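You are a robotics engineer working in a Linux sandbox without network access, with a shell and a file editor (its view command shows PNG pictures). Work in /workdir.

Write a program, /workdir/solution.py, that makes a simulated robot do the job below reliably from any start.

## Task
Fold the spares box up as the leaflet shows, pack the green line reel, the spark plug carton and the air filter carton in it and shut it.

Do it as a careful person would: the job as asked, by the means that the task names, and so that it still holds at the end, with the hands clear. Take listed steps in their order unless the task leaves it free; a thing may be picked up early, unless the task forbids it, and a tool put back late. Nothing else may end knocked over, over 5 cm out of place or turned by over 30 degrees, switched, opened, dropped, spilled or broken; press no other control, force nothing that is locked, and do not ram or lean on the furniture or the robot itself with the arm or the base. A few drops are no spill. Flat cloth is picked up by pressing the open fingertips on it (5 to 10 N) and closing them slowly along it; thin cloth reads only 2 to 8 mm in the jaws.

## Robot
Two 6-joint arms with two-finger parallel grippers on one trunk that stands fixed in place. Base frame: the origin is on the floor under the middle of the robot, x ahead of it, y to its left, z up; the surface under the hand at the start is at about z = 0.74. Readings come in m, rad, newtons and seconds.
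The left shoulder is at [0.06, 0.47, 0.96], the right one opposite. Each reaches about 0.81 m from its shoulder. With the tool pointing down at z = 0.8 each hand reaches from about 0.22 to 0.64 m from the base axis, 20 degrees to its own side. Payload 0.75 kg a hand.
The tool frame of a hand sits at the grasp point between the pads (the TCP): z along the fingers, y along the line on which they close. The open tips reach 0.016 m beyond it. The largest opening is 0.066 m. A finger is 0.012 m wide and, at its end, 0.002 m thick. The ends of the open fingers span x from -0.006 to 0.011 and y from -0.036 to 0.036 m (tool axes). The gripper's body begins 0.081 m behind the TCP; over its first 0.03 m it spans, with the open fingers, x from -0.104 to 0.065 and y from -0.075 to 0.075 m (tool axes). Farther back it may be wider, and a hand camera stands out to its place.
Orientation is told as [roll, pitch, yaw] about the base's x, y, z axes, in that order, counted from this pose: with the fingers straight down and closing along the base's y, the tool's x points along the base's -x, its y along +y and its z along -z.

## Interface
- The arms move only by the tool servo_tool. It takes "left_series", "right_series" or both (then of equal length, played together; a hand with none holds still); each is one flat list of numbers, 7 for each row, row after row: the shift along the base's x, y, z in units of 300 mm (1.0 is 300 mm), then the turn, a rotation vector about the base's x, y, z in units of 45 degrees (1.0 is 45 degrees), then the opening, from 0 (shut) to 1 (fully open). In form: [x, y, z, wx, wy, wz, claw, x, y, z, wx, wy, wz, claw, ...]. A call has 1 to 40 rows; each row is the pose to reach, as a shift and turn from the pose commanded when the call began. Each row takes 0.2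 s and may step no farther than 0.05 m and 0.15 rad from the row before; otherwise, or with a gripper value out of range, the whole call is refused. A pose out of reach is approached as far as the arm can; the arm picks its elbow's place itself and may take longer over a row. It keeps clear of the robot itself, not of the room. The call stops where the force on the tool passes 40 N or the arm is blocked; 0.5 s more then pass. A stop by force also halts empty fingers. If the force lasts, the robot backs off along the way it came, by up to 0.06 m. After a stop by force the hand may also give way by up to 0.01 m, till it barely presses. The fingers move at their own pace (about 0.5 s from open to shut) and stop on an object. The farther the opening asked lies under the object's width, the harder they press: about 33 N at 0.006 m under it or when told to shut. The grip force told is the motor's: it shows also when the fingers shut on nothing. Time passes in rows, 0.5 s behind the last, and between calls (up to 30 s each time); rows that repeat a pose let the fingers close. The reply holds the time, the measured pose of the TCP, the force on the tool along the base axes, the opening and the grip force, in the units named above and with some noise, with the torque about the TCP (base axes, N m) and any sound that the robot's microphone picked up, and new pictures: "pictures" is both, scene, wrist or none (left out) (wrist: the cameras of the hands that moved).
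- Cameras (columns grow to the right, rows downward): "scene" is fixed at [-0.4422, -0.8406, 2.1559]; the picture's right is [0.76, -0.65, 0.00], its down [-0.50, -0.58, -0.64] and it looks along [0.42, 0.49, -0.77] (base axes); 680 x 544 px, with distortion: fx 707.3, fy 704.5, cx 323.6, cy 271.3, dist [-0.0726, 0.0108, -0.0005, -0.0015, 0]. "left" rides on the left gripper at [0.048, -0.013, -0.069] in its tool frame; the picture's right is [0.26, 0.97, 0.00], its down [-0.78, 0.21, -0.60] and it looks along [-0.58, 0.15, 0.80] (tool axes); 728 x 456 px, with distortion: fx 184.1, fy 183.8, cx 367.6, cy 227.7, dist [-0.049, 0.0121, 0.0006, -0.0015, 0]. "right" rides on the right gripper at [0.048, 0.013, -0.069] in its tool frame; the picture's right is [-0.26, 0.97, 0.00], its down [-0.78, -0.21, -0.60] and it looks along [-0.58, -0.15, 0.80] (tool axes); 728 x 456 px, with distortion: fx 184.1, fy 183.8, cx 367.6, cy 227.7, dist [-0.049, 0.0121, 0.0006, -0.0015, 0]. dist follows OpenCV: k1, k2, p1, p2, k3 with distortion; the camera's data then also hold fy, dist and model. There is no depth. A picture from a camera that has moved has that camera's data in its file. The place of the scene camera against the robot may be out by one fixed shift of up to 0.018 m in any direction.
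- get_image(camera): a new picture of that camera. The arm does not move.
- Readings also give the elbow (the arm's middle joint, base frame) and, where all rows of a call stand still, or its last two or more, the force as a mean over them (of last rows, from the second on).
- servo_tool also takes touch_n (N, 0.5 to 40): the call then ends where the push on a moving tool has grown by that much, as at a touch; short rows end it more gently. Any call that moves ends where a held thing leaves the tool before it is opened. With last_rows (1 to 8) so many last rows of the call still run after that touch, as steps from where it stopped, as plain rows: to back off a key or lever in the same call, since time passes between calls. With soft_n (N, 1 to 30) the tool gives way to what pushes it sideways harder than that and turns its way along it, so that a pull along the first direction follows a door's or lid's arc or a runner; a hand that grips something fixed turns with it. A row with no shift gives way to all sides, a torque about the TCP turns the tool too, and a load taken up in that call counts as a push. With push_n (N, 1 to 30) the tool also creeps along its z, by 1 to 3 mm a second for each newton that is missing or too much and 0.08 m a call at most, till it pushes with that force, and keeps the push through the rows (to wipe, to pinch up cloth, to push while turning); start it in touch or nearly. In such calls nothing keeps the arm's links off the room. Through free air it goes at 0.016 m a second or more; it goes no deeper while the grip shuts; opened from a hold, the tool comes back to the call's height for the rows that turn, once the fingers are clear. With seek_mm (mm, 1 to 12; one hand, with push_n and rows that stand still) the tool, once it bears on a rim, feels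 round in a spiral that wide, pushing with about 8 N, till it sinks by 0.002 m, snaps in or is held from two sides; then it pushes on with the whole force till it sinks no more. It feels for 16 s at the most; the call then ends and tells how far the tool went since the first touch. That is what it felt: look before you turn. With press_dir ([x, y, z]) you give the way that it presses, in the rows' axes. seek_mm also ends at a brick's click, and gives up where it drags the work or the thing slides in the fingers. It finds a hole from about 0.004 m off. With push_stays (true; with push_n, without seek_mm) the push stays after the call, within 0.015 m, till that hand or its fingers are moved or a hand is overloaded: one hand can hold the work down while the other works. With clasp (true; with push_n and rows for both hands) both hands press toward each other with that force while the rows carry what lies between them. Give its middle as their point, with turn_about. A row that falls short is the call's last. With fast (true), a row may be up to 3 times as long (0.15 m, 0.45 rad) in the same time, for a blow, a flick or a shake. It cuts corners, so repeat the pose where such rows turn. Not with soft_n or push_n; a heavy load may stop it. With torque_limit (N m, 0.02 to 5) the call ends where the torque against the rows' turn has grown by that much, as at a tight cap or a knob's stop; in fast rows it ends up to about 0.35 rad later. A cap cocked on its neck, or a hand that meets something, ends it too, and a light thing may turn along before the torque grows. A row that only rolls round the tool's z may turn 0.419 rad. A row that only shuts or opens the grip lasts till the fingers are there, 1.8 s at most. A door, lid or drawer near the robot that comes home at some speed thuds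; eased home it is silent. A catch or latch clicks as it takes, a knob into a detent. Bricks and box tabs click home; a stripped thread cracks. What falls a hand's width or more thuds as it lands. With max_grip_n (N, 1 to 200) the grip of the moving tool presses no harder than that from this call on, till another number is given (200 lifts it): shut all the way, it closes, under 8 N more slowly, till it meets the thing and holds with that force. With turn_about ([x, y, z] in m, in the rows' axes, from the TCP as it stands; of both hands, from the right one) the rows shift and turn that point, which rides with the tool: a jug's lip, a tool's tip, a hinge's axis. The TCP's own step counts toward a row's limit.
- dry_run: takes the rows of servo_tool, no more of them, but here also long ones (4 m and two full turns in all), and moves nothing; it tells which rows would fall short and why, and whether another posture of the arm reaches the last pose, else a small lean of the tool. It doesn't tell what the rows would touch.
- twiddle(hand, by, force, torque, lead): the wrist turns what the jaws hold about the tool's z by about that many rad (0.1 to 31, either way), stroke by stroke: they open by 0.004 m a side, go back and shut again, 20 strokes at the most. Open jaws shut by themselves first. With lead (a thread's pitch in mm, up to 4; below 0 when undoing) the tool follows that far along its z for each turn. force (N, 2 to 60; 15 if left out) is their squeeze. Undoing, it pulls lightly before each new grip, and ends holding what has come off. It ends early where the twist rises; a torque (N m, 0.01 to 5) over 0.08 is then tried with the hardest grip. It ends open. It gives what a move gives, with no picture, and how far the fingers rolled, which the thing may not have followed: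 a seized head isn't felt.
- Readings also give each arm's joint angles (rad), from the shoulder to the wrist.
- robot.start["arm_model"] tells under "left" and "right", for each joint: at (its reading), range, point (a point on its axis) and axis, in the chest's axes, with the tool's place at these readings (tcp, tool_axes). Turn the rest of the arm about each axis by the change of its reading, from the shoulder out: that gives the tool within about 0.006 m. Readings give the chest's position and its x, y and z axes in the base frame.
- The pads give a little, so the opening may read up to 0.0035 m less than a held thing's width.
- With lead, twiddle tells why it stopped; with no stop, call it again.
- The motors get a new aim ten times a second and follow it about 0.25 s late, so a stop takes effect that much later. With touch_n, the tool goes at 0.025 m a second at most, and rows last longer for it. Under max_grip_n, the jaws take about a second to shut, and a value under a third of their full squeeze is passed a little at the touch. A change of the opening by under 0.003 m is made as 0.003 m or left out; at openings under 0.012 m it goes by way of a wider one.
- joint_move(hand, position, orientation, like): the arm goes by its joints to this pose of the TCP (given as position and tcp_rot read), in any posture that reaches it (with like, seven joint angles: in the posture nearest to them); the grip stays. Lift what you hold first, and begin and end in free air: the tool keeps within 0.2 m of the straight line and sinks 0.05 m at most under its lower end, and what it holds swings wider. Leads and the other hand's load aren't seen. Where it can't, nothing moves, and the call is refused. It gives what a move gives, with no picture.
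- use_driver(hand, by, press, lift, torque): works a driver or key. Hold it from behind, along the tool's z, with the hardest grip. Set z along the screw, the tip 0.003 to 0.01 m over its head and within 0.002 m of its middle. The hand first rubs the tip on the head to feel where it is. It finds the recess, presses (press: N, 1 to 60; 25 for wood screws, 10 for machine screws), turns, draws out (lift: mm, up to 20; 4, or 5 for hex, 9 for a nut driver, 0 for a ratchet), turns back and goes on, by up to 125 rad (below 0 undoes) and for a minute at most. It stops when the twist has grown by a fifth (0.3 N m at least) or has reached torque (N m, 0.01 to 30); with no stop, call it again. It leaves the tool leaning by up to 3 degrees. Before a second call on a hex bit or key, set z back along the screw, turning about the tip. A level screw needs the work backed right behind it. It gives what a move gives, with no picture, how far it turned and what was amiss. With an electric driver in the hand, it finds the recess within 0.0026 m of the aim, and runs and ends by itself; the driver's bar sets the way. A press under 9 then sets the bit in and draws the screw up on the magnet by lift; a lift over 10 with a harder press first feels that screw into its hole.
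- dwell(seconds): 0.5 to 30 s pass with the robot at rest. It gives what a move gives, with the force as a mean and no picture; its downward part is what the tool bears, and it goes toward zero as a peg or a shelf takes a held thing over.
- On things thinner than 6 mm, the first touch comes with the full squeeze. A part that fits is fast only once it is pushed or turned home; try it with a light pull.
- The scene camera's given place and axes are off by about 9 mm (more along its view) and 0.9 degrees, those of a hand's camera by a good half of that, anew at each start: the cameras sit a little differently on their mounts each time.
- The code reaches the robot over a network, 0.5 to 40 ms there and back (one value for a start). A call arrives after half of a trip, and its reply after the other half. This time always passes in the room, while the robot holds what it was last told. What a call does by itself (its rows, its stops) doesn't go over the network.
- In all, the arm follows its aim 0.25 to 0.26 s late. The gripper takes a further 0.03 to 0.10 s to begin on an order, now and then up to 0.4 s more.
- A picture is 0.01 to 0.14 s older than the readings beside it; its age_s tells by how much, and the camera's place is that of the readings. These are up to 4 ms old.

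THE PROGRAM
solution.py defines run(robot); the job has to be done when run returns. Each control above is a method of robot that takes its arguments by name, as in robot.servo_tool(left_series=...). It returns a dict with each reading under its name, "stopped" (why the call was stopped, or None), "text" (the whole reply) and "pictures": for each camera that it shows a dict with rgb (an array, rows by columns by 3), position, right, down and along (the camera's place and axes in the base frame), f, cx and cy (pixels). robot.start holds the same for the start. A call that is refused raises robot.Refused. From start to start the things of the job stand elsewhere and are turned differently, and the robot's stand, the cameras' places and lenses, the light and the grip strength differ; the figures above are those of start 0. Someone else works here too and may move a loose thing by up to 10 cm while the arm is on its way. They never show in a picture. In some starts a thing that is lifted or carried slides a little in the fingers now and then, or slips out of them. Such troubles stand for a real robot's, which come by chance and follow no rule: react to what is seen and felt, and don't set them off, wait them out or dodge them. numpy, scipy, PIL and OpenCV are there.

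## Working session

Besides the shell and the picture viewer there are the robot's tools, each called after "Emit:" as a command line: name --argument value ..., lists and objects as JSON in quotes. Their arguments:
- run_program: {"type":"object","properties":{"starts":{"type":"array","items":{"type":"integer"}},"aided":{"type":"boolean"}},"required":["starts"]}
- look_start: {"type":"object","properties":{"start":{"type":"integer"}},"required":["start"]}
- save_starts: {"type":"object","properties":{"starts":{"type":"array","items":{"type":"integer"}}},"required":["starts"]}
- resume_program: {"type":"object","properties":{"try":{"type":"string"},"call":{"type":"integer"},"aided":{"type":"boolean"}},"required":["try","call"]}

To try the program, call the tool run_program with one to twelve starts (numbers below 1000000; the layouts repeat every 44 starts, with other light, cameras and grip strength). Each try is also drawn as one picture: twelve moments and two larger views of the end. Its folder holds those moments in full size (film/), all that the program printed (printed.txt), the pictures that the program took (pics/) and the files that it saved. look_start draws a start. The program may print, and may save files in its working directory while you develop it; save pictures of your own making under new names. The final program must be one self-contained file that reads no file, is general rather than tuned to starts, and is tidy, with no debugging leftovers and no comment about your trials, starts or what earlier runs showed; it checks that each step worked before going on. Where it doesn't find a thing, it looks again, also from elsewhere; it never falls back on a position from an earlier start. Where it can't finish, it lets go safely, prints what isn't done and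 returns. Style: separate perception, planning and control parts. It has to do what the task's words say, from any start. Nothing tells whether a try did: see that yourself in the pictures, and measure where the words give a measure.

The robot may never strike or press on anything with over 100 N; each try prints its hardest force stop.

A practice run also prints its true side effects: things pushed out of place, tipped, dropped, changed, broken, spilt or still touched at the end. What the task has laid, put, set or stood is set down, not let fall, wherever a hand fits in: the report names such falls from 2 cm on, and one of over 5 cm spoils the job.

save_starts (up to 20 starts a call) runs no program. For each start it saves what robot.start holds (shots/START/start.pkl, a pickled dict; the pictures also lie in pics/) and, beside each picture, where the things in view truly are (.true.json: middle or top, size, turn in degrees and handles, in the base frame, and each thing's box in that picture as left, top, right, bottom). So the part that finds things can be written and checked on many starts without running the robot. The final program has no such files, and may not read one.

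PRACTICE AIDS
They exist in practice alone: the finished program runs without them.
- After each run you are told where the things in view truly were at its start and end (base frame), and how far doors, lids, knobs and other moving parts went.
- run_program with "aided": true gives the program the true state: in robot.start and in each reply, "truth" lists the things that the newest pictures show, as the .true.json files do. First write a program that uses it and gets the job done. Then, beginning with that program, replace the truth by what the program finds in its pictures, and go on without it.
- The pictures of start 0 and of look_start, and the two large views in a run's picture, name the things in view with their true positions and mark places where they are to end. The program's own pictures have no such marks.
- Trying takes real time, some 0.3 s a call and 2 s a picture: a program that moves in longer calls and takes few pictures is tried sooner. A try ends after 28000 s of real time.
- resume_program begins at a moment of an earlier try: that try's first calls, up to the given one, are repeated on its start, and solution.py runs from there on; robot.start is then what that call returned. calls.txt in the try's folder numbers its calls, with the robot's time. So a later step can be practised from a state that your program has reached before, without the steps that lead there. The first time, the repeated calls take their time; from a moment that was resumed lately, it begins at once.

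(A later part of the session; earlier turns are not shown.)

Emit:
run_program --starts '[26,33,20,24,29,41]' --aided true

```text
start 26: the program ran to its end; ended at 1101 s after 643 calls; force stops 0; side effects: none; picture: runs/087_start26/film.png
truly, at the start (base frame, m): spares box middle [0.392, -0.188, 0.741], turned -2.0 degrees; green line reel middle [0.309, 0.161, 0.749], turned -78.0 degrees; spares box inside top [0.392, -0.186, 0.743], turned -2.0 degrees; spark plug carton middle [0.383, 0.154, 0.749], turned -74.0 degrees; air filter carton middle [0.451, 0.156, 0.748], turned -107.0 degrees; spares box lid flap middle [0.403, 0.08, 0.741], turned to 0.0 degrees (shut 90.0, open 0.0); spares box left lid wing middle [0.305, 0.002, 0.741], turned to 0.0 degrees (shut 90.0, open 0.0); spares box lid middle [0.399, -0.005, 0.741], turned to -0.0 degrees (shut 90.0, open 0.0); spares box left back ear middle [0.292, -0.09, 0.741], turned to 0.0 degrees (shut 90.0, open 0.0); spares box left side middle [0.288, -0.184, 0.741], turned to 0.0 degrees (shut 90.0, open 0.0); spares box back wall middle [0.396, -0.094, 0.741], turned to -0.0 degrees (shut 90.0, open 0.0); spares box right lid wing middle [0.493, -0.006, 0.741], turned to 0.0 degrees (shut 90.0, open 0.0); spares box left front ear middle [0.284, -0.28, 0.741], turned to -0.0 degrees (shut 90.0, open 0.0); spares box front wall middle [0.388, -0.282, 0.741], turned to -0.0 degrees (shut 90.0, open 0.0); spares box right back ear middle [0.499, -0.098, 0.741], turned to 0.0 degrees (shut 90.0, open 0.0); spares box right side middle [0.496, -0.192, 0.741], turned to -0.0 degrees (shut 90.0, open 0.0)
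truly, at the end (base frame, m): spares box middle [0.358, -0.013, 0.741], turned -6.0 degrees; spares box inside top [0.358, -0.011, 0.743], turned -6.0 degrees; spares box wall top middle [0.35, -0.081, 0.787], turned to 84.9 degrees (shut 90.0, open 0.0); spares box front wall middle [0.35, -0.084, 0.764], turned to 89.4 degrees (shut 90.0, open 0.0); spares box inner wall middle [0.351, -0.077, 0.765], turned to 94.2 degrees (shut 90.0, open 0.0); spares box lid flap middle [0.351, -0.073, 0.762], turned to 84.3 degrees (shut 90.0, open 0.0); spares box left front ear middle [0.298, -0.075, 0.764], turned to 89.6 degrees (shut 90.0, open 0.0); spares box back wall middle [0.366, 0.059, 0.764], turned to 87.5 degrees (shut 90.0, open 0.0); spares box lid middle [0.359, -0.006, 0.783], turned to 95.4 degrees (shut 90.0, open 0.0); spares box right side middle [0.438, -0.021, 0.764], turned to 91.6 degrees (shut 90.0, open 0.0); spares box left lid wing middle [0.284, 0.0, 0.766], turned to 96.6 degrees (shut 90.0, open 0.0); spares box left side middle [0.277, -0.004, 0.764], turned to 89.8 degrees (shut 90.0, open 0.0); spares box leaflet middle [0.657, -0.189, 0.873], turned -82.0 degrees
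truly, parts that move: spares box lid flap turns from 90 (shut) to 0 (open) degrees: 0 at the start, 0 to 109.2 on the way, 84.3 at the end; spares box left lid wing turns from 90 (shut) to 0 (open) degrees: 0 at the start, 0 to 165.6 on the way, 96.6 at the end; spares box lid turns from 90 (shut) to 0 (open) degrees: -0 at the start, -0.2 to 95.4 on the way, 95.4 at the end; spares box left back ear turns from 90 (shut) to 0 (open) degrees: 0 at the start, -27.9 to 160.2 on the way, 89.9 at the end; spares box left side turns from 90 (shut) to 0 (open) degrees: 0 at the start, 0 to 146.6 on the way, 89.8 at the end; spares box back wall turns from 90 (shut) to 0 (open) degrees: -0 at the start, -0.6 to 90.7 on the way, 87.5 at the end; spares box right lid wing turns from 90 (shut) to 0 (open) degrees: 0 at the start, 0 to 168.2 on the way, 97.9 at the end; spares box left front ear turns from 90 (shut) to 0 (open) degrees: -0 at the start, -27.9 to 149.9 on the way, 89.6 at the end
10 MIRROR
21 finding the bo@0 22s 0.392 0.188 2 
31 TROUBLE om for the box 0 the hands would meet park:1865>carry:1801>close_in:1818>move:1566>keep_apart:1592
31 making room fo@21 27s 0.392 0.188 2 
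168 making room fo@37 194s 0.392 0.188 2 
189 drag to 0.390 -0.060 0 err [ 7. 30.  0.]
205 drag to 0.390 -0.060 0 err [ 7.  9. -1.]
237 far side@168 101s 0.396 -0.048 -2 FS=82
269 near side@237 58s 0.395 -0.047 -2 NS=85 NBE=-12 NFE=-12
285 drag to 0.345 0.010 6 err [11. -6. -1.]
305 far front ear@269 60s 0.355 0.009 5 FFE=86
326 near front ear@305 44s 0.356 0.014 4 NFE=87
369 heard click, click
381 front@326 94s 0.356 0.017 4 FS=89 front=89 FFE=90 top=85 NS=89 inner=94 NFE=90
402 far back ear@381 45s 0.357 0.016 4 FS=92 FBE=92
424 near back ear@402 44s 0.356 0.012 5 NBE=94
455 far wing@424 60s 0.361 0.012 5 FW=98
483 near wing@455 58s 0.356 0.013 6 NW=97
512 flap@483 50s 0.357 0.011 6 flap=62
539 back@512 60s 0.357 0.010 6 back=47 lid=30
564 green line ree@539 35s 0.357 0.010 6 
588 spark plug car@564 33s 0.357 0.010 6 
613 air filter car@588 33s 0.357 0.010 6 
643 shutting the b@613 60s 0.358 0.013 6 flap=84 back=88 lid=95 NBE=90
643 END t=1100 pics=128

start 33: the program ran to its end; ended at 996 s after 567 calls; force stops 0; side effects: none; picture: runs/087_start33/film.png
truly, at the start (base frame, m): spares box middle [0.393, -0.284, 0.741], turned 14.0 degrees; green line reel middle [0.267, 0.036, 0.749], turned -74.0 degrees; spares box inside top [0.393, -0.283, 0.743], turned 14.0 degrees; spark plug carton middle [0.351, 0.077, 0.749], turned -78.0 degrees; air filter carton middle [0.489, 0.052, 0.748], turned -112.0 degrees; spares box front wall middle [0.417, -0.376, 0.741], turned to -0.0 degrees (shut 90.0, open 0.0); spares box left side middle [0.292, -0.31, 0.741], turned to 0.0 degrees (shut 90.0, open 0.0); spares box wall top middle [0.423, -0.401, 0.741], turned to -0.0 degrees (shut 90.0, open 0.0); spares box left front ear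 middle [0.316, -0.404, 0.741], turned to -0.0 degrees (shut 90.0, open 0.0); spares box inner wall middle [0.429, -0.425, 0.741], turned to 0.0 degrees (shut 90.0, open 0.0); spares box back wall middle [0.369, -0.193, 0.741], turned to -0.0 degrees (shut 90.0, open 0.0); spares box right side middle [0.494, -0.258, 0.741], turned to -0.0 degrees (shut 90.0, open 0.0); spares box right front ear middle [0.518, -0.352, 0.741], turned to -0.0 degrees (shut 90.0, open 0.0); spares box left back ear middle [0.269, -0.219, 0.741], turned to 0.0 degrees (shut 90.0, open 0.0); spares box lid flap middle [0.326, -0.025, 0.741], turned to 0.0 degrees (shut 90.0, open 0.0); spares box right back ear middle [0.47, -0.168, 0.741], turned to 0.0 degrees (shut 90.0, open 0.0)
truly, at the end (base frame, m): spares box middle [0.349, -0.036, 0.741], turned -11.0 degrees; spares box inside top [0.349, -0.034, 0.743], turned -11.0 degrees; spares box wall top middle [0.336, -0.103, 0.787], turned to 85.3 degrees (shut 90.0, open 0.0); spares box front wall middle [0.336, -0.106, 0.764], turned to 89.4 degrees (shut 90.0, open 0.0); spares box inner wall middle [0.337, -0.099, 0.765], turned to 93.8 degrees (shut 90.0, open 0.0); spares box lid flap middle [0.338, -0.095, 0.762], turned to 84.4 degrees (shut 90.0, open 0.0); spares box left front ear middle [0.285, -0.093, 0.764], turned to 89.6 degrees (shut 90.0, open 0.0); spares box back wall middle [0.362, 0.036, 0.764], turned to 87.4 degrees (shut 90.0, open 0.0); spares box lid middle [0.35, -0.029, 0.783], turned to 95.2 degrees (shut 90.0, open 0.0); spares box right side middle [0.428, -0.05, 0.764], turned to 91.6 degrees (shut 90.0, open 0.0); spares box left lid wing middle [0.276, -0.017, 0.766], turned to 96.7 degrees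 (shut 90.0, open 0.0); spares box left side middle [0.269, -0.021, 0.764], turned to 90.7 degrees (shut 90.0, open 0.0); spares box leaflet middle [0.657, -0.268, 0.873], turned -93.0 degrees
truly, parts that move: spares box front wall turns from 90 (shut) to 0 (open) degrees: -0 at the start, -0 to 90.7 on the way, 89.4 at the end; spares box left side turns from 90 (shut) to 0 (open) degrees: 0 at the start, 0 to 145.2 on the way, 90.7 at the end; spares box wall top turns from 90 (shut) to 0 (open) degrees: -0 at the start, -0.1 to 85.9 on the way, 85.3 at the end; spares box left front ear turns from 90 (shut) to 0 (open) degrees: -0 at the start, -25.3 to 148.1 on the way, 89.6 at the end; spares box inner wall turns from 90 (shut) to 0 (open) degrees: 0 at the start, 0 to 123.2 on the way, 93.8 at the end; spares box back wall turns from 90 (shut) to 0 (open) degrees: -0 at the start, -0.2 to 90.7 on the way, 87.4 at the end; spares box right side turns from 90 (shut) to 0 (open) degrees: -0 at the start, -0 to 141.1 on the way, 91.6 at the end; spares box right front ear turns from 90 (shut) to 0 (open) degrees: -0 at the start, -13.9 to 148.8 on the way, 89.6 at the end
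10 MIRROR
21 finding the bo@0 22s 0.393 0.284 -14 
91 making room fo@21 131s 0.393 0.284 -14 
114 drag to 0.405 -0.020 -12 err [ 4. 28. -1.]
146 far side@91 86s 0.415 0.008 -13 FS=82
178 near side@146 58s 0.415 0.007 -13 NBE=-10 NS=84 NFE=-10
195 drag to 0.345 0.010 6 err [10. -0. -7.]
216 far front ear@178 62s 0.361 0.013 -1 FFE=86
238 near front ear@216 43s 0.362 0.016 -1 NFE=86
280 heard click, click
292 front@238 91s 0.362 0.018 -2 FS=89 FFE=90 front=89 NS=89 NFE=90 inner=93 top=86
311 far back ear@292 41s 0.364 0.015 -2 FBE=93 FS=92
333 near back ear@311 44s 0.365 0.011 -1 NBE=94
364 far wing@333 57s 0.368 0.011 -2 FW=98
381 drag to 0.340 0.030 14 err [11.  3. -5.]
410 near wing@364 76s 0.352 0.036 10 NW=97
440 flap@410 50s 0.351 0.034 10 flap=61
465 back@440 59s 0.351 0.033 11 back=46 lid=30
488 green line ree@465 32s 0.351 0.033 11 
513 spark plug car@488 36s 0.351 0.033 11 
539 air filter car@513 39s 0.351 0.034 11 
567 shutting the b@539 61s 0.349 0.036 11 FBE=90 back=87 lid=95 NBE=90 flap=84
567 END t=995 pics=114

start 20: the program ran to its end; ended at 946 s after 553 calls; force stops 0; side effects: none; picture: runs/087_start20/film.png
truly, at the start (base frame, m): spares box middle [0.385, -0.232, 0.741], turned 158.0 degrees; green line reel middle [0.299, 0.049, 0.749], turned -89.0 degrees; spares box inside top [0.384, -0.234, 0.743], turned 158.0 degrees; spark plug carton middle [0.364, 0.062, 0.749], turned -61.0 degrees; air filter carton middle [0.442, 0.073, 0.748], turned -85.0 degrees; spares box right side middle [0.288, -0.194, 0.741], turned to 0.0 degrees (shut 90.0, open 0.0); spares box back wall middle [0.35, -0.32, 0.741], turned to -0.0 degrees (shut 90.0, open 0.0); spares box front wall middle [0.42, -0.144, 0.741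], turned to -0.0 degrees (shut 90.0, open 0.0); spares box right back ear middle [0.254, -0.281, 0.741], turned to 0.0 degrees (shut 90.0, open 0.0); spares box right front ear middle [0.324, -0.104, 0.741], turned to -0.0 degrees (shut 90.0, open 0.0); spares box wall top middle [0.429, -0.12, 0.741], turned to -0.0 degrees (shut 90.0, open 0.0); spares box left side middle [0.482, -0.27, 0.741], turned to 0.0 degrees (shut 90.0, open 0.0); spares box inner wall middle [0.439, -0.097, 0.741], turned to 0.0 degrees (shut 90.0, open 0.0); spares box left back ear middle [0.447, -0.357, 0.741], turned to 0.0 degrees (shut 90.0, open 0.0); spares box left front ear middle [0.517, -0.18, 0.741], turned to -0.0 degrees (shut 90.0, open 0.0); spares box lid middle [0.317, -0.402, 0.741], turned to -0.0 degrees (shut 90.0, open 0.0)
truly, at the end (base frame, m): spares box middle [0.354, 0.008, 0.741], turned -177.0 degrees; spares box inside top [0.354, 0.006, 0.743], turned -177.0 degrees; spares box wall top middle [0.351, 0.076, 0.787], turned to 90.5 degrees (shut 90.0, open 0.0); spares box front wall middle [0.35, 0.08, 0.764], turned to 89.4 degrees (shut 90.0, open 0.0); spares box inner wall middle [0.351, 0.073, 0.764], turned to 88.6 degrees (shut 90.0, open 0.0); spares box lid flap middle [0.351, 0.068, 0.762], turned to 84.1 degrees (shut 90.0, open 0.0); spares box back wall middle [0.358, -0.064, 0.764], turned to 87.5 degrees (shut 90.0, open 0.0); spares box lid middle [0.355, 0.001, 0.783], turned to 95.4 degrees (shut 90.0, open 0.0); spares box left side middle [0.435, 0.012, 0.764], turned to 91.6 degrees (shut 90.0, open 0.0); spares box right side middle [0.273, 0.004, 0.764], turned to 90.3 degrees (shut 90.0, open 0.0); spares box right lid wing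 middle [0.28, -0.001, 0.766], turned to 96.5 degrees (shut 90.0, open 0.0); spares box leaflet middle [0.676, -0.256, 0.873], turned -84.0 degrees
truly, parts that move: spares box right side turns from 90 (shut) to 0 (open) degrees: 0 at the start, 0 to 144.9 on the way, 90.3 at the end; spares box back wall turns from 90 (shut) to 0 (open) degrees: -0 at the start, -0.7 to 90.7 on the way, 87.5 at the end; spares box front wall turns from 90 (shut) to 0 (open) degrees: -0 at the start, -0 to 90.6 on the way, 89.4 at the end; spares box right back ear turns from 90 (shut) to 0 (open) degrees: 0 at the start, -24.4 to 160.3 on the way, 89.9 at the end; spares box right front ear turns from 90 (shut) to 0 (open) degrees: -0 at the start, -24.4 to 151.7 on the way, 89.6 at the end; spares box wall top turns from 90 (shut) to 0 (open) degrees: -0 at the start, -0.1 to 91.8 on the way, 90.5 at the end; spares box left side turns from 90 (shut) to 0 (open) degrees: 0 at the start, 0 to 142.9 on the way, 91.6 at the end; spares box inner wall turns from 90 (shut) to 0 (open) degrees: 0 at the start, 0 to 122 on the way, 88.6 at the end
10 finding the bo@0 7s 0.385 -0.232 -22 
77 making room fo@10 100s 0.385 -0.232 -22 
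97 drag to 0.390 -0.060 0 err [ 10. -10.  -3.]
129 far side@77 83s 0.399 -0.069 -3 FS=83 FFE=-4 FBE=-4
160 near side@129 59s 0.397 -0.068 -3 NS=84 NFE=-8 NBE=-8
179 drag to 0.345 0.010 6 err [10. -6. -1.]
201 far front ear@160 64s 0.357 0.007 5 FFE=86
223 near front ear@201 44s 0.357 0.012 4 NFE=87
258 STOP roll_front:2017 row 25 (left hand): the held thing left the tool; the commanded pose is no
275 heard click, click
285 front@223 101s 0.357 0.011 2 NS=90 front=89 top=91 inner=88 FS=90 FFE=90
306 far back ear@285 45s 0.359 0.008 3 FBE=92
327 near back ear@306 43s 0.358 0.005 4 NBE=94
358 far wing@327 59s 0.360 0.008 2 FW=96
387 near wing@358 59s 0.356 0.013 2 NW=97
418 flap@387 50s 0.356 0.012 2 flap=63
444 back@418 60s 0.356 0.007 3 back=46 lid=30
448 LOST (0.356, 0.007, 3.0, 0) [0.4 0.  0. ] NFE 85/90 lid 18/30 back 41/46
448 TROUBLE reen line reel 0 the box does not look as expected pack:2072>look:1543>track_box:2175>track_box:791
448 green line ree@444 3s 0.356 0.007 3 
475 green line ree@452 28s 0.356 0.007 3 
500 spark plug car@475 36s 0.356 0.007 3 
524 air filter car@500 34s 0.356 0.007 3 
553 shutting the b@524 59s 0.354 0.008 3 NBE=90 back=88 lid=95 flap=84
553 END t=946 pics=106

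start 24: the program ran to its end; ended at 986 s after 574 calls; force stops 1, the hardest at 40 N; side effects: none; picture: runs/087_start24/film.png
truly, at the start (base frame, m): spares box middle [0.427, -0.124, 0.741], turned 152.0 degrees; green line reel middle [0.37, 0.126, 0.749], turned -94.0 degrees; spares box inside top [0.426, -0.126, 0.743], turned 152.0 degrees; spark plug carton middle [0.456, 0.136, 0.749], turned -71.0 degrees; air filter carton middle [0.527, 0.102, 0.748], turned -102.0 degrees; spares box right back ear middle [0.291, -0.159, 0.741], turned to 0.0 degrees (shut 90.0, open 0.0); spares box right side middle [0.335, -0.076, 0.741], turned to 0.0 degrees (shut 90.0, open 0.0); spares box back wall middle [0.383, -0.208, 0.741], turned to -0.0 degrees (shut 90.0, open 0.0); spares box right lid wing middle [0.257, -0.245, 0.741], turned to 0.0 degrees (shut 90.0, open 0.0); spares box lid middle [0.341, -0.287, 0.741], turned to -0.0 degrees (shut 90.0, open 0.0); spares box right front ear middle [0.38, 0.01, 0.741], turned to -0.0 degrees (shut 90.0, open 0.0); spares box front wall middle [0.471, -0.041, 0.741], turned to -0.0 degrees (shut 90.0, open 0.0); spares box left back ear middle [0.475, -0.256, 0.741], turned to 0.0 degrees (shut 90.0, open 0.0); spares box left side middle [0.519, -0.173, 0.741], turned to 0.0 degrees (shut 90.0, open 0.0); spares box wall top middle [0.483, -0.018, 0.741], turned to -0.0 degrees (shut 90.0, open 0.0); spares box left lid wing middle [0.423, -0.333, 0.741], turned to 0.0 degrees (shut 90.0, open 0.0)
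truly, at the end (base frame, m): spares box middle [0.357, 0.023, 0.741], turned -168.0 degrees; spares box inside top [0.357, 0.021, 0.743], turned -168.0 degrees; spares box wall top middle [0.342, 0.09, 0.787], turned to 88.7 degrees (shut 90.0, open 0.0); spares box front wall middle [0.341, 0.093, 0.764], turned to 89.4 degrees (shut 90.0, open 0.0); spares box inner wall middle [0.343, 0.086, 0.764], turned to 90.4 degrees (shut 90.0, open 0.0); spares box lid flap middle [0.344, 0.082, 0.762], turned to 84.2 degrees (shut 90.0, open 0.0); spares box back wall middle [0.373, -0.048, 0.764], turned to 87.4 degrees (shut 90.0, open 0.0); spares box lid middle [0.358, 0.016, 0.783], turned to 95.3 degrees (shut 90.0, open 0.0); spares box left side middle [0.436, 0.04, 0.764], turned to 91.6 degrees (shut 90.0, open 0.0); spares box right lid wing middle [0.285, 0.002, 0.766], turned to 96.1 degrees (shut 90.0, open 0.0); spares box right side middle [0.278, 0.005, 0.764], turned to 91.6 degrees (shut 90.0, open 0.0); spares box leaflet middle [0.731, -0.233, 0.873], turned -81.0 degrees
truly, parts that move: spares box right back ear turns from 90 (shut) to 0 (open) degrees: 0 at the start, -28.3 to 160 on the way, 89.9 at the end; spares box right side turns from 90 (shut) to 0 (open) degrees: 0 at the start, 0 to 146.8 on the way, 91.6 at the end; spares box back wall turns from 90 (shut) to 0 (open) degrees: -0 at the start, -0.4 to 90.7 on the way, 87.4 at the end; spares box right lid wing turns from 90 (shut) to 0 (open) degrees: 0 at the start, 0 to 164.7 on the way, 96.1 at the end; spares box lid turns from 90 (shut) to 0 (open) degrees: -0 at the start, -0.2 to 95.3 on the way, 95.3 at the end; spares box right front ear turns from 90 (shut) to 0 (open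) degrees: -0 at the start, -28.4 to 150.3 on the way, 89.6 at the end; spares box front wall turns from 90 (shut) to 0 (open) degrees: -0 at the start, -0 to 90.7 on the way, 89.4 at the end; spares box left back ear turns from 90 (shut) to 0 (open) degrees: 0 at the start, -16.3 to 157.4 on the way, 89.6 at the end
10 finding the bo@0 7s 0.427 -0.124 -28 
71 making room fo@10 96s 0.427 -0.124 -28 
89 drag to 0.390 -0.060 0 err [13. -7. -7.]
121 far side@71 80s 0.407 -0.067 -7 FS=82
138 drag to 0.370 -0.020 8 err [10. -5. -3.]
169 near side@121 79s 0.386 -0.028 5 NBE=-12 NS=85 NFE=-12
185 drag to 0.345 0.010 6 err [ 12. -10.  -1.]
207 far front ear@169 63s 0.364 0.005 6 FFE=86
223 STOP swing_ear:1991 row 11 (right hand): the force on the tool passed its limit at 40 N (the r
223 TROUBLE near front ear 0 stopped in row 11 (right hand): the force on the tool passed fold:1938>swing_ear:1991>move:1572>call:1533
223 near front ear@207 33s 0.364 0.009 6 NFE=87
235 near front ear@231 1s 0.364 0.009 6 
285 heard click, click
297 front@235 103s 0.364 0.011 5 NS=90 NFE=90 FS=90 front=89 FFE=90 top=92 inner=87
316 far back ear@297 44s 0.366 0.009 5 FBE=92 top=89 inner=90
338 near back ear@316 45s 0.367 0.004 7 NBE=94
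369 far wing@338 59s 0.370 0.004 5 FW=96
386 drag to 0.345 0.030 12 err [ 8. -4. -2.]
417 near wing@369 79s 0.357 0.025 11 NW=96
446 flap@417 50s 0.356 0.023 11 flap=63
473 back@446 60s 0.358 0.021 12 back=47 lid=30
498 green line ree@473 31s 0.358 0.021 12 
521 spark plug car@498 36s 0.358 0.021 12 
545 air filter car@521 33s 0.358 0.021 12 
574 shutting the b@545 65s 0.357 0.023 12 NBE=90 back=87 lid=95 flap=84
574 END t=986 pics=112

start 29: the program ran to its end; ended at 931 s after 539 calls; force stops 0; side effects: none; picture: runs/087_start29/film.png
truly, at the start (base frame, m): spares box middle [0.319, -0.151, 0.741], turned -169.0 degrees; green line reel middle [0.258, 0.119, 0.749], turned -66.0 degrees; spares box inside top [0.319, -0.153, 0.743], turned -169.0 degrees; spark plug carton middle [0.326, 0.112, 0.749], turned -72.0 degrees; air filter carton middle [0.437, 0.083, 0.748], turned -116.0 degrees; spares box back wall middle [0.337, -0.243, 0.741], turned to -0.0 degrees (shut 90.0, open 0.0); spares box left back ear middle [0.439, -0.222, 0.741], turned to 0.0 degrees (shut 90.0, open 0.0); spares box inner wall middle [0.29, -0.008, 0.741], turned to 0.0 degrees (shut 90.0, open 0.0); spares box left side middle [0.421, -0.131, 0.741], turned to 0.0 degrees (shut 90.0, open 0.0); spares box lid middle [0.355, -0.331, 0.741], turned to -0.0 degrees (shut 90.0, open 0.0); spares box wall top middle [0.295, -0.033, 0.741], turned to -0.0 degrees (shut 90.0, open 0.0); spares box leaflet middle [0.615, -0.228, 0.873], turned -104.0 degrees; spares box right back ear middle [0.235, -0.263, 0.741], turned to 0.0 degrees (shut 90.0, open 0.0); spares box left lid wing middle [0.447, -0.315, 0.741], turned to 0.0 degrees (shut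 90.0, open 0.0); spares box front wall middle [0.3, -0.059, 0.741], turned to -0.0 degrees (shut 90.0, open 0.0); spares box right side middle [0.216, -0.171, 0.741], turned to 0.0 degrees (shut 90.0, open 0.0)
truly, at the end (base frame, m): spares box inside top [0.358, 0.014, 0.743], turned -178.0 degrees; spares box wall top middle [0.355, 0.084, 0.787], turned to 88.5 degrees (shut 90.0, open 0.0); spares box front wall middle [0.355, 0.088, 0.764], turned to 89.4 degrees (shut 90.0, open 0.0); spares box inner wall middle [0.355, 0.08, 0.765], turned to 90.8 degrees (shut 90.0, open 0.0); spares box lid flap middle [0.355, 0.076, 0.762], turned to 83.9 degrees (shut 90.0, open 0.0); spares box back wall middle [0.361, -0.057, 0.764], turned to 87.4 degrees (shut 90.0, open 0.0); spares box lid middle [0.358, 0.009, 0.783], turned to 95.4 degrees (shut 90.0, open 0.0); spares box left side middle [0.438, 0.019, 0.764], turned to 91.6 degrees (shut 90.0, open 0.0); spares box right side middle [0.277, 0.012, 0.764], turned to 91.6 degrees (shut 90.0, open 0.0); spares box right lid wing middle [0.282, 0.008, 0.766], turned to 95.1 degrees (shut 90.0, open 0.0); spares box leaflet middle [0.615, -0.228, 0.873], turned -104.0 degrees
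truly, parts that move: spares box back wall turns from 90 (shut) to 0 (open) degrees: -0 at the start, -0.6 to 90.7 on the way, 87.4 at the end; spares box left back ear turns from 90 (shut) to 0 (open) degrees: 0 at the start, -19.9 to 158.4 on the way, 89.6 at the end; spares box inner wall turns from 90 (shut) to 0 (open) degrees: 0 at the start, 0 to 120.8 on the way, 90.8 at the end; spares box left side turns from 90 (shut) to 0 (open) degrees: 0 at the start, 0 to 143.3 on the way, 91.6 at the end; spares box lid turns from 90 (shut) to 0 (open) degrees: -0 at the start, -0.2 to 95.4 on the way, 95.4 at the end; spares box wall top turns from 90 (shut) to 0 (open) degrees: -0 at the start, -0.1 to 89.3 on the way, 88.5 at the end; spares box right back ear turns from 90 (shut) to 0 (open) degrees: 0 at the start, -25.7 to 161 on the way, 89.8 at the end; spares box left lid wing turns from 90 (shut) to 0 (open) degrees: 0 at the start, 0 to 165.1 on the way, 96 at the end
10 finding the bo@0 7s 0.319 -0.151 11 
73 making room fo@10 89s 0.319 -0.151 11 
93 drag to 0.400 -0.000 -12 err [-16. -13.   5.]
125 far side@73 81s 0.383 -0.019 -7 FS=83 FBE=-6 FFE=-6
157 near side@125 60s 0.384 -0.022 -7 NS=84 NBE=-10 NFE=-10
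173 drag to 0.345 0.010 6 err [12. -1. -3.]
195 far front ear@157 63s 0.357 0.009 3 FFE=86
217 near front ear@195 44s 0.359 0.013 3 NFE=87
261 heard click, click
273 front@217 95s 0.360 0.016 2 NS=89 front=89 FS=89 top=89 NFE=90 inner=90 FFE=90
294 far back ear@273 45s 0.361 0.014 2 FBE=92
316 near back ear@294 45s 0.361 0.012 3 NBE=94
355 far wing@316 71s 0.367 0.010 0 FW=96
383 near wing@355 59s 0.365 0.010 1 NW=95
414 flap@383 51s 0.359 0.017 3 flap=60
441 back@414 60s 0.359 0.014 2 back=46 lid=32
464 green line ree@441 29s 0.359 0.014 2 
489 spark plug car@464 35s 0.359 0.014 2 
512 air filter car@489 33s 0.359 0.014 2 
539 shutting the b@512 56s 0.358 0.016 2 back=87 NBE=90 lid=95 flap=84
539 END t=930 pics=105

start 41: the program ran to its end; ended at 1215 s after 781 calls; force stops 0; side effects: none; picture: runs/087_start41/film.png
truly, at the start (base frame, m): spares box middle [0.333, -0.122, 0.741], turned 174.0 degrees; green line reel middle [0.235, 0.107, 0.749], turned -84.0 degrees; spares box inside top [0.333, -0.123, 0.743], turned 174.0 degrees; spark plug carton middle [0.3, 0.1, 0.749], turned -94.0 degrees; air filter carton middle [0.441, 0.15, 0.748], turned -98.0 degrees; spares box left side middle [0.437, -0.132, 0.741], turned to 0.0 degrees (shut 90.0, open 0.0); spares box leaflet middle [0.587, -0.162, 0.873], turned -92.0 degrees; spares box left back ear middle [0.428, -0.225, 0.741], turned to 0.0 degrees (shut 90.0, open 0.0); spares box back wall middle [0.324, -0.215, 0.741], turned to -0.0 degrees (shut 90.0, open 0.0); spares box left front ear middle [0.446, -0.035, 0.741], turned to -0.0 degrees (shut 90.0, open 0.0); spares box front wall middle [0.343, -0.028, 0.741], turned to -0.0 degrees (shut 90.0, open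 0.0); spares box wall top middle [0.345, -0.002, 0.741], turned to -0.0 degrees (shut 90.0, open 0.0); spares box right side middle [0.23, -0.111, 0.741], turned to 0.0 degrees (shut 90.0, open 0.0); spares box inner wall middle [0.348, 0.023, 0.741], turned to 0.0 degrees (shut 90.0, open 0.0); spares box left lid wing middle [0.409, -0.316, 0.741], turned to 0.0 degrees (shut 90.0, open 0.0); spares box lid middle [0.315, -0.304, 0.741], turned to -0.0 degrees (shut 90.0, open 0.0)
truly, at the end (base frame, m): spares box middle [0.345, 0.033, 0.741], turned -176.0 degrees; spares box inside top [0.345, 0.031, 0.743], turned -176.0 degrees; spares box wall top middle [0.34, 0.101, 0.787], turned to 90.2 degrees (shut 90.0, open 0.0); spares box front wall middle [0.34, 0.105, 0.764], turned to 89.4 degrees (shut 90.0, open 0.0); spares box inner wall middle [0.34, 0.098, 0.764], turned to 88.9 degrees (shut 90.0, open 0.0); spares box lid flap middle [0.34, 0.093, 0.762], turned to 84.2 degrees (shut 90.0, open 0.0); spares box back wall middle [0.35, -0.039, 0.764], turned to 87.4 degrees (shut 90.0, open 0.0); spares box lid middle [0.345, 0.026, 0.783], turned to 95.4 degrees (shut 90.0, open 0.0); spares box left side middle [0.426, 0.039, 0.764], turned to 91.6 degrees (shut 90.0, open 0.0); spares box right side middle [0.264, 0.027, 0.764], turned to 91.6 degrees (shut 90.0, open 0.0); spares box right lid wing middle [0.27, 0.022, 0.766], turned to 95.7 degrees (shut 90.0, open 0.0); spares box leaflet middle [0.586, -0.169, 0.873], turned -92.0 degrees
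truly, parts that move: spares box left side turns from 90 (shut) to 0 (open) degrees: 0 at the start, 0 to 143.7 on the way, 91.6 at the end; spares box left back ear turns from 90 (shut) to 0 (open) degrees: 0 at the start, -20.9 to 159.2 on the way, 89.8 at the end; spares box back wall turns from 90 (shut) to 0 (open) degrees: -0 at the start, -0.7 to 90.7 on the way, 87.4 at the end; spares box left front ear turns from 90 (shut) to 0 (open) degrees: -0 at the start, -20.9 to 149.7 on the way, 89.6 at the end; spares box front wall turns from 90 (shut) to 0 (open) degrees: -0 at the start, -0 to 90.7 on the way, 89.4 at the end; spares box wall top turns from 90 (shut) to 0 (open) degrees: -0 at the start, -9.6 to 91.9 on the way, 90.2 at the end; spares box right side turns from 90 (shut) to 0 (open) degrees: 0 at the start, 0 to 142 on the way, 91.6 at the end; spares box inner wall turns from 90 (shut) to 0 (open) degrees: 0 at the start, 0 to 129 on the way, 88.9 at the end
10 finding the bo@0 6s 0.333 -0.122 -6 
77 making room fo@10 96s 0.333 -0.122 -6 
108 far side@77 58s 0.333 -0.120 -6 FS=83 FBE=-7 FFE=-7
130 drag to 0.395 0.070 -12 err [-13. -34.   2.]
162 near side@108 83s 0.385 0.032 -9 NS=82 NFE=-4 NBE=-4
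184 far front ear@162 44s 0.387 0.034 -10 FFE=86
205 near front ear@184 43s 0.388 0.038 -10 NFE=88
225 off [-5.  0. -0.] inner 24/6 top 6/26
243 TROUBLE ding the front 0 the front wall is not pinched double fold:1938>roll_front:2021
243 front@205 64s 0.390 0.035 -12 FS=90 FFE=90 front=90 inner=127 top=39 NS=90
270 drag to 0.355 0.020 -6 err [17.  9. -4.]
286 TROUBLE ding the front 1 the front wall is not pinched double fold:1938>roll_front:2021
286 front@250 45s 0.380 0.029 -11 FS=92 FFE=105 front=64 inner=113 top=8 NS=92 NFE=114
297 off [-6. -0.  0.] top 21/4
336 TROUBLE ding the front 2 the front sprang back fold:1940>check:1946
336 front@293 59s 0.378 0.033 -8 FS=88 front=52 top=37 NS=88
372 heard click, click
384 front@340 60s 0.379 0.036 -9 FFE=90 front=89 inner=88 top=91
401 drag to 0.375 0.010 -12 err [ 8.  9. -0.]
422 far back ear@384 59s 0.388 0.015 -13 FBE=92
444 near back ear@422 44s 0.390 0.012 -13 NBE=94
483 far wing@444 68s 0.393 0.016 -16 FW=94
500 drag to 0.350 0.030 8 err [ 27.  -4. -17.]
517 drag to 0.350 0.030 8 err [ 18.   1. -13.]
534 drag to 0.350 0.030 8 err [  8.  -2. -10.]
573 near wing@483 125s 0.352 0.036 1 NW=96
593 off [ 7.  6. -3.] flap -0/39
602 off [ 8.  6. -3.] flap -0/39
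611 off [ 5.  6. -2.] flap -1/39
620 off [ 4.  5. -2.] flap -0/39
620 TROUBLE lding the flap 0 an edge will not lift fold:1938>bend:1973>flick:1957
620 flap@573 56s 0.346 0.036 3 flap=39
651 flap@627 37s 0.346 0.033 4 flap=60
678 back@651 60s 0.345 0.031 4 back=46 lid=29
703 green line ree@678 30s 0.345 0.031 4 
728 spark plug car@703 34s 0.345 0.031 4 
752 air filter car@728 31s 0.345 0.031 4 
781 shutting the b@752 59s 0.345 0.033 4 back=87 NBE=90 lid=95 flap=84
781 END t=1215 pics=144
```

View /workdir/runs/087_start26/film.png

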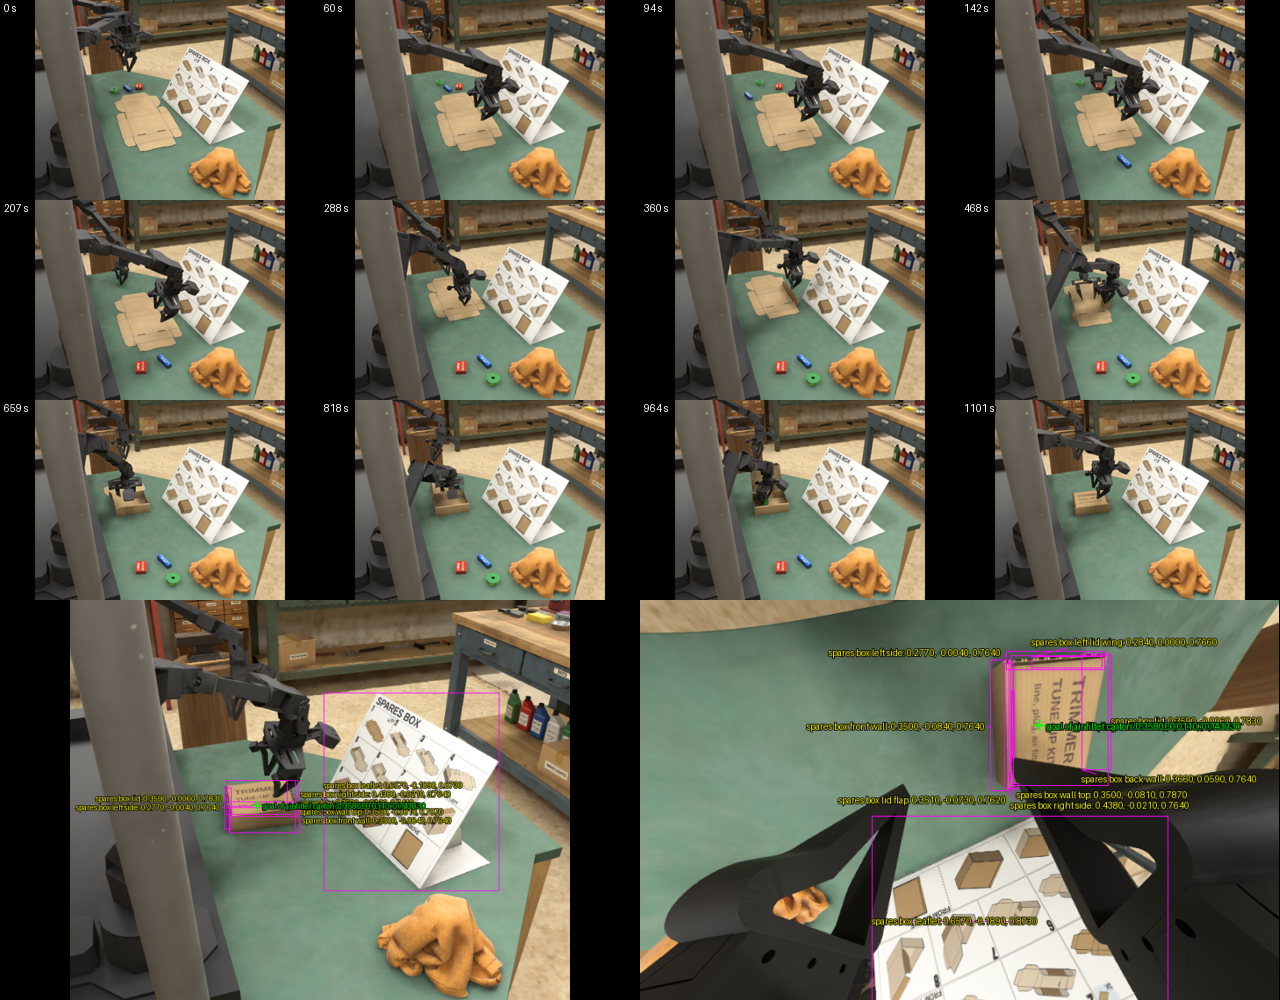

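```bash
cd /workdir; cat lg.sh; ./lg.sh 087_start26 21 40 | cut -c1-200; echo; ./lg.sh 087_start24 208 226 | cut -c1-200; cat show.py
```

```text
#!/bin/bash
# lg.sh RUN FROM TO
awk -v a=$2 -v b=$3 '$1>=a && $1<=b' runs/$1/dev.txt | sed -E 's/^ *([0-9]+) +[0-9.]+ /\1 /; s/servo //; s/\. +/ /g; s/\.\]/]/g; s/\[ +/[/g; s/ +/ /g' | grep -av "press:\|withdraw\|land:\|settle:\|rest:\|arrive:" | sed -E 's/^([0-9]+) [^ ]*>([a-z_]+:[0-9]+>[a-z_]+:[0-9]+) /\1 \2 /' | cut -c1-170
21 finding the bo@0 22s 0.392 0.188 2 
21 == making room for the box 0
25 look lr (np.float64(0.392), np.float64(0.188), 2.0, 0) err [2.3 -3.6 0.4] 
26 carry:1801>close_in:1815 r n10 w65.9 F[3 0 1] tip[-79 -610 201] 
27 carry:1801>close_in:1818 l n32 w65.9 F[-4 9 1] tip[-100 -347 89] 
29 carry:1801>close_in:1818 l n2 w65.9 F[0 -0 2] tip[-107 -352 36] 
31 carry:1801>close_in:1826 l n2 w65.9 F[-0 -1 -2] tip[-107 -351 83] 
31 TROUBLE om for the box 0 the hands would meet park:1865>carry:1801>close_in:1818>move:1566>keep_apart:1592
31 making room fo@21 27s 0.392 0.188 2 
37 == making room for the box 1

209 look r (0.364, 0.005, 6.0, 0) err [-5.9 0.4 -0.6] 
216 look l (0.366, 0.008, 6.0, 0) err [-6.5 -1.5 -0.8] 
220 swing_ear:1985>set_fingers:1609 l n3 w1.9 F[3 -3 -1] tip[-80 102 24] NFE=8
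221 swing_ear:1988 l n24 w2.2 F[6 -9 -4] tip[-69 36 27] NS=80 NFE=150
222 dwell swing_ear:1989>dwell:1536 
223 swing_ear:1991 l n15 w24.8 F[-1 1 1] tip[-48 72 24] NS=85 NFE=87
223 STOP swing_ear:1991 row 11 (right hand): the force on the tool passed its limit at 40 N (the r
223 TROUBLE near front ear 0 stopped in row 11 (right hand): the force on the tool passed fold:1938>swing_ear:1991>move:1572>call:1533
223 near front ear@207 33s 0.364 0.009 6 NFE=87
exec(open('plib.py').read())
# show.py run n... : pictures with the belief after the look ('-' suffix: plain)
L=Log(sys.argv[1]); ims=[]
for a in sys.argv[2:]:
    n=int(a.rstrip('-')); v=L.view(n)
    try: l=L.look(n); b=L.belief(l.get('post') or l['prior'])
    except IndexError: b=L.belief(v.rec['belief'])
    im=v.colour[::-1,::-1,::-1].astype(np.uint8).copy() if a.endswith('-') else overlay(v,b); cv2.putText(im,a,(4,18),0,.6,(0,0,255),2); ims.append(im)
cv2.imwrite('v/a.png',tools.grid(ims,min(2,len(ims))))
```

```bash
cd /workdir; awk '$1>=208 && $1<=226' runs/087_start24/dev.txt | cut -c1-190; grep -a -n "^22[0-4]" runs/087_start24/calls.txt | cut -c1-500; for r in 26 33 20 29 41; do awk '/== folding the near front ear 0/{f=1} /== folding the front 0/{f=0} f' runs/087_start$r/dev.txt | grep -a "press:" | tail -1 | cut -c1-150; done
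```

```text
 208  332.4 servo arrive:1673 r n18 w59.5 F[-3. -3.  1.] tip[ -1. -45.  81.]  
 209  332.4 look r (0.364, 0.005, 6.0, 0) err [-5.9  0.4 -0.6] 
 210  333.7 servo press:1632>land:1623 r n3 w59.5 F[1. 0. 2.] tip[  1. -46.  15.]  
 211  334.7 servo press:1632>land:1625 r n2 w59.5 F[-4. -3.  4.] tip[ -2. -45.   6.]  
 212  335.4 servo press:1632>land:1625 r n1 w59.8 F[-4. -5.  7.] tip[  1. -42.   6.]  
 213  337.0 servo press:1635 r n5 w59.5 F[ 2.  2. 11.] tip[  1. -42.   6.]  
 214  338.5 servo press:1635 r n5 w59.2 F[ 3.  0. 19.] tip[  0. -42.   5.]  
 215  343.5 servo swing_ear:1982>arrive:1673 l n22 w57.0 F[ 2. -0.  1.] tip[-76. 100.  83.]  
 216  343.5 look l (0.366, 0.008, 6.0, 0) err [-6.5 -1.5 -0.8] 
 217  344.7 servo swing_ear:1984>settle:1597 l n2 w57.0 F[ 0. -1.  1.] tip[-76.  99.  27.]  
 218  345.4 servo swing_ear:1984>settle:1603 l n1 w57.0 F[ 3. -3. -2.] tip[-77. 101.  24.]  
 219  346.4 servo swing_ear:1984>settle:1603 l n1 w57.0 F[ 3. -3. -2.] tip[-81. 102.  24.]  
 220  347.5 servo swing_ear:1985>set_fingers:1609 l n3 w1.9 F[ 3. -3. -1.] tip[-80. 102.  24.]  NFE=8
 221  352.9 servo swing_ear:1988 l n24 w2.2 F[ 6. -9. -4.] tip[-69.  36.  27.]  NS=80 NFE=150
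 222  357.4 dwell swing_ear:1989>dwell:1536  
 223  360.3 servo swing_ear:1991 l n15 w24.8 F[-1.  1.  1.] tip[-48.  72.  24.]  NS=85 NFE=87
 223  360.3 STOP swing_ear:1991 row 11 (right hand): the force on the tool passed its limit at 40 N (the r
 223  360.3 TROUBLE near front ear 0 stopped in row 11 (right hand): the force on the tool passed fold:1938>swing_ear:1991>move:1572>call:1533
 223  360.3 near front ear@207 33s 0.364 0.009 6 NFE=87
 224  362.1 servo withdraw:1729>lift:1654 l n5 w38.7 F[ 0.  0. -2.] tip[-47.  73.  89.]  
 225  362.8 joint withdraw:1729>lift:1656>jump:1617 l n0 w38.7 F[-0. -2. -2.] tip[-47.  73.  89.]  
 226  364.8 servo withdraw:1730>rest:1667 l n7 w65.7 F[ 4. -3. -0.] tip[  6. 169. 167.]  
220:220 347.5 s servo_tool
221:221 352.9 s servo_tool
222:222 357.4 s dwell
223:223 360.3 s servo_tool
224:224 362.1 s servo_tool
 313  491.7 servo press:1635 r n5 w59.4 F[ 2.  1. 19.] tip[  2. -41.   5.]  
 224  373.9 servo press:1635 r n5 w59.3 F[ 3.  3. 18.] tip[  1. -41.   5.]  
 209  327.4 servo press:1635 r n5 w60.0 F[ 1. -0. 20.] tip[  1. -41.   5.]  
 203  315.1 servo press:1635 r n5 w59.5 F[ 1.  2. 18.] tip[  2. -41.   4.]  
 192  302.8 servo press:1635 r n5 w59.9 F[ 3.  2. 20.] tip[  1. -41.   5.]  
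```

```bash
cd /workdir; ./lg.sh 087_start41 205 384 | cut -c1-150 | grep -av "let_go\|drag:\|look r \|jump" | head -90
```

```text
205 look lr (0.388, 0.038, -10.0, 0) err [-4.2 2.7 -0.1] NFE 86/88
205 near front ear@184 43s 0.388 0.038 -10 NFE=88
205 == folding the front 0
215 look l (0.39, 0.041, -10.0, 0) err [-4 0.8 -0.8] 
219 crease_front:1996>flick:1961 l n3 w65.8 F[-3 2 2] tip[2 136 10] 
220 crease_front:1996>flick:1961 l n2 w65.8 F[-4 2 1] tip[2 136 6] 
221 crease_front:1996>flick:1963 l n11 w66.1 F[2 14 -2] tip[0 130 6] r n11 w59.6 F[0 -8 14] tip[-2 -47 5] 
222 crease_front:1996>flick:1966 l n14 w66.1 F[4 4 2] tip[1 92 56] inner=21 top=59
223 crease_front:1996>flick:1967 l n7 w65.8 F[1 1 -3] tip[-2 132 74] r n7 w59.9 F[2 5 20] tip[-1 -47 5] inner=6 top=26
225 look l (0.39, 0.038, -11.0, 0) err [-4.9 0.3 -0.4] front 2/-0 top 6/26 inner 24/6
225 off [-5 0 -0] inner 24/6 top 6/26
227 look l (0.389, 0.038, -11.0, 0) err [-5 -0.4 -0.4] top 6/26 inner 24/6
231 roll_front:2014>crease_front:2000 l n7 w30.2 F[-0 0 2] tip[4 137 18] front=1 inner=7 top=27
232 crease_front:2001>set_fingers:1609 l n3 w2.0 F[-1 -1 2] tip[3 135 18] inner=12 top=33
233 roll_front:2014>crease_front:2003 l n34 w2.0 F[-0 12 4] tip[3 92 62] front=52 inner=26 top=32
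234 dwell nt:2014>crease_front:2004>dwell:1536 front=53
235 roll_front:2014>crease_front:2007 l n10 w33.9 F[0 -0 -2] tip[-3 109 96] front=26 inner=34 top=27
237 look l (0.388, 0.037, -11.0, 0) err [-7 1.7 0.2] front 31/26 top 6/27 inner 50/34
241 roll_front:2017 l n24 w26.3 F[-12 18 26] tip[53 79 44] FFE=88 front=60 inner=62 top=49 NS=84 NFE=88
242 roll_front:2019 l n12 w5.9 F[-3 4 25] tip[53 63 46] FS=90 FFE=90 front=91 inner=129 top=36 NS=90 NFE=90
243 roll_front:2020>set_fingers:1609 l n2 w6.4 F[-2 4 24] tip[54 64 45] inner=127 top=39
243 TROUBLE ding the front 0 the front wall is not pinched double fold:1938>roll_front:2021
243 front@205 64s 0.390 0.035 -12 FS=90 FFE=90 front=90 inner=127 top=39 NS=90
250 == folding the front 1
254 look lr (0.39, 0.035, -12.0, 0) err [-6.4 -1 0.2] front 44/48 top 42/27 inner 62/71
256 look l (0.39, 0.035, -12.0, 0) err [-6 -1.1 0.1] front 44/48 top 42/27 inner 62/71 FS 86/83
270 look lr (0.379, 0.029, -10.0, 0) err [-6.6 -0.1 -0.2] front 45/47 top 41/27 inner 61/71
270 drag to 0.355 0.020 -6 err [17 9 -4]
280 look l (0.38, 0.03, -10.0, 0) err [-7.3 -0.8 -0.7] front 45/47 top 40/27 inner 62/71
284 roll_front:2017 l n19 w40.0 F[-10 12 14] tip[43 67 30] FS=90 FFE=96 front=61 inner=129 top=-10 NS=90 NFE=96
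285 roll_front:2019 l n12 w41.7 F[-6 7 9] tip[44 71 19] FS=92 FFE=111 front=64 inner=116 top=6 NS=92 NFE=114
286 roll_front:2020>set_fingers:1609 l n2 w41.7 F[1 1 9] tip[44 70 19] FFE=105 inner=113 top=8
286 TROUBLE ding the front 1 the front wall is not pinched double fold:1938>roll_front:2021
286 front@250 45s 0.380 0.029 -11 FS=92 FFE=105 front=64 inner=113 top=8 NS=92 NFE=114
293 == folding the front 2
297 look lr (0.38, 0.029, -11.0, 0) err [-6.1 -0.1 0.4] front 43/48 top 21/4 inner 61/73
297 off [-6 -0 0] top 21/4
307 look l (0.381, 0.031, -11.0, 0) err [-6.6 -1.6 -0.1] front 42/47 top 21/4 inner 61/73
311 roll_front:2017 l n20 w25.8 F[-4 2 7] tip[45 63 27] FS=85 FFE=90 front=90 inner=117 top=20 NS=85 NFE=90
312 roll_front:2019 l n12 w8.1 F[-3 2 8] tip[46 69 24] FS=87 front=91 inner=122 top=57 NS=87
313 roll_front:2020>set_fingers:1609 l n2 w8.1 F[-4 3 9] tip[45 70 23] inner=121 top=58
320 roll_front:2024>latch_front:2038 r n7 w0.0 F[-5 -9 16] tip[-56 64 47] inner=119 top=61
321 roll_front:2024>latch_front:2038 r n3 w0.0 F[-1 -0 16] tip[-56 65 48] 
322 roll_front:2024>latch_front:2038 r n3 w0.0 F[-4 -6 19] tip[-55 64 48] 
323 roll_front:2024>latch_front:2038 r n3 w0.0 F[-3 -5 21] tip[-56 64 47] 
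324 roll_front:2024>latch_front:2038 r n3 w0.0 F[0 5 28] tip[-55 64 47] 
325 roll_front:2024>latch_front:2038 r n3 w0.0 F[-1 3 30] tip[-56 64 47] 
326 roll_front:2024>latch_front:2038 r n3 w0.0 F[-4 -4 31] tip[-56 64 47] top=62
327 roll_front:2024>latch_front:2038 r n3 w0.0 F[-2 -1 34] tip[-55 63 46] inner=116 top=64
328 latch_front:2039>set_fingers:1609 l n3 w24.1 F[1 -0 1] tip[44 70 16] inner=108 top=70
329 roll_front:2024>latch_front:2043 r n9 w0.0 F[0 0 -3] tip[-54 68 85] front=88 inner=101 top=57
331 latch_front:2045>lift:1654 l n5 w23.8 F[-0 0 -3] tip[38 73 69] back=1 inner=103 top=52 lid=1
336 look lr (0.378, 0.033, -8.0, 0) err [-5.1 1.1 -0.4] front 52/52 top 47/37 inner 66/74
336 TROUBLE ding the front 2 the front sprang back fold:1940>check:1946
336 front@293 59s 0.378 0.033 -8 FS=88 front=52 top=37 NS=88
340 == folding the front 3
344 look lr (0.378, 0.033, -8.0, 0) err [-5 0.5 -0.4] front 52/52 top 47/37 inner 66/74
354 look l (0.38, 0.036, -8.0, 0) err [-7.7 0.5 -0.8] top 46/37 inner 66/74
358 roll_front:2017 l n19 w23.5 F[-5 2 3] tip[39 62 18] FS=86 FFE=90 front=89 inner=106 top=49 NS=86 NFE=90
359 roll_front:2019 l n12 w8.1 F[-5 3 8] tip[39 68 16] FS=88 front=90 inner=118 top=61 NS=88
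360 roll_front:2020>set_fingers:1609 l n2 w8.4 F[-6 3 8] tip[38 67 15] 
367 roll_front:2024>latch_front:2038 r n7 w0.0 F[-4 -6 13] tip[-56 64 49] inner=117 top=63
368 roll_front:2024>latch_front:2038 r n3 w0.0 F[-0 2 16] tip[-56 64 48] inner=116 top=64
369 roll_front:2024>latch_front:2038 r n3 w0.0 F[-1 -1 18] tip[-56 63 48] inner=112 top=68
370 roll_front:2024>latch_front:2038 r n3 w0.0 F[-1 5 19] tip[-57 63 47] inner=109 top=71
371 roll_front:2024>latch_front:2038 r n3 w0.0 F[-1 1 23] tip[-57 63 47] inner=105 top=76
372 roll_front:2024>latch_front:2038 r n3 w0.0 F[1 5 27] tip[-56 62 47] click, click inner=101 top=79
372 heard click, click
373 latch_front:2039>set_fingers:1609 l n3 w23.8 F[-3 3 2] tip[37 70 8] inner=98 top=82
374 roll_front:2024>latch_front:2042 r n3 w0.0 F[1 3 26] tip[-56 62 46] inner=94 top=86
375 roll_front:2024>latch_front:2042 r n3 w0.0 F[-3 -1 29] tip[-56 62 46] inner=91 top=90
376 roll_front:2024>latch_front:2042 r n3 w0.0 F[2 6 33] tip[-56 62 45] inner=89 top=92
377 roll_front:2024>latch_front:2043 r n9 w0.0 F[1 2 -3] tip[-55 65 87] front=89 inner=88
379 latch_front:2045>lift:1654 l n5 w23.8 F[-0 1 -3] tip[34 72 64] 
384 look lr (0.379, 0.036, -9.0, 0) err [-4.1 1.1 0.3] front 89/89 top 90/91 inner 90/88 FFE 85/90 NFE 85/90
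384 front@340 60s 0.379 0.036 -9 FFE=90 front=89 inner=88 top=91
384 == folding the far back ear 0
```

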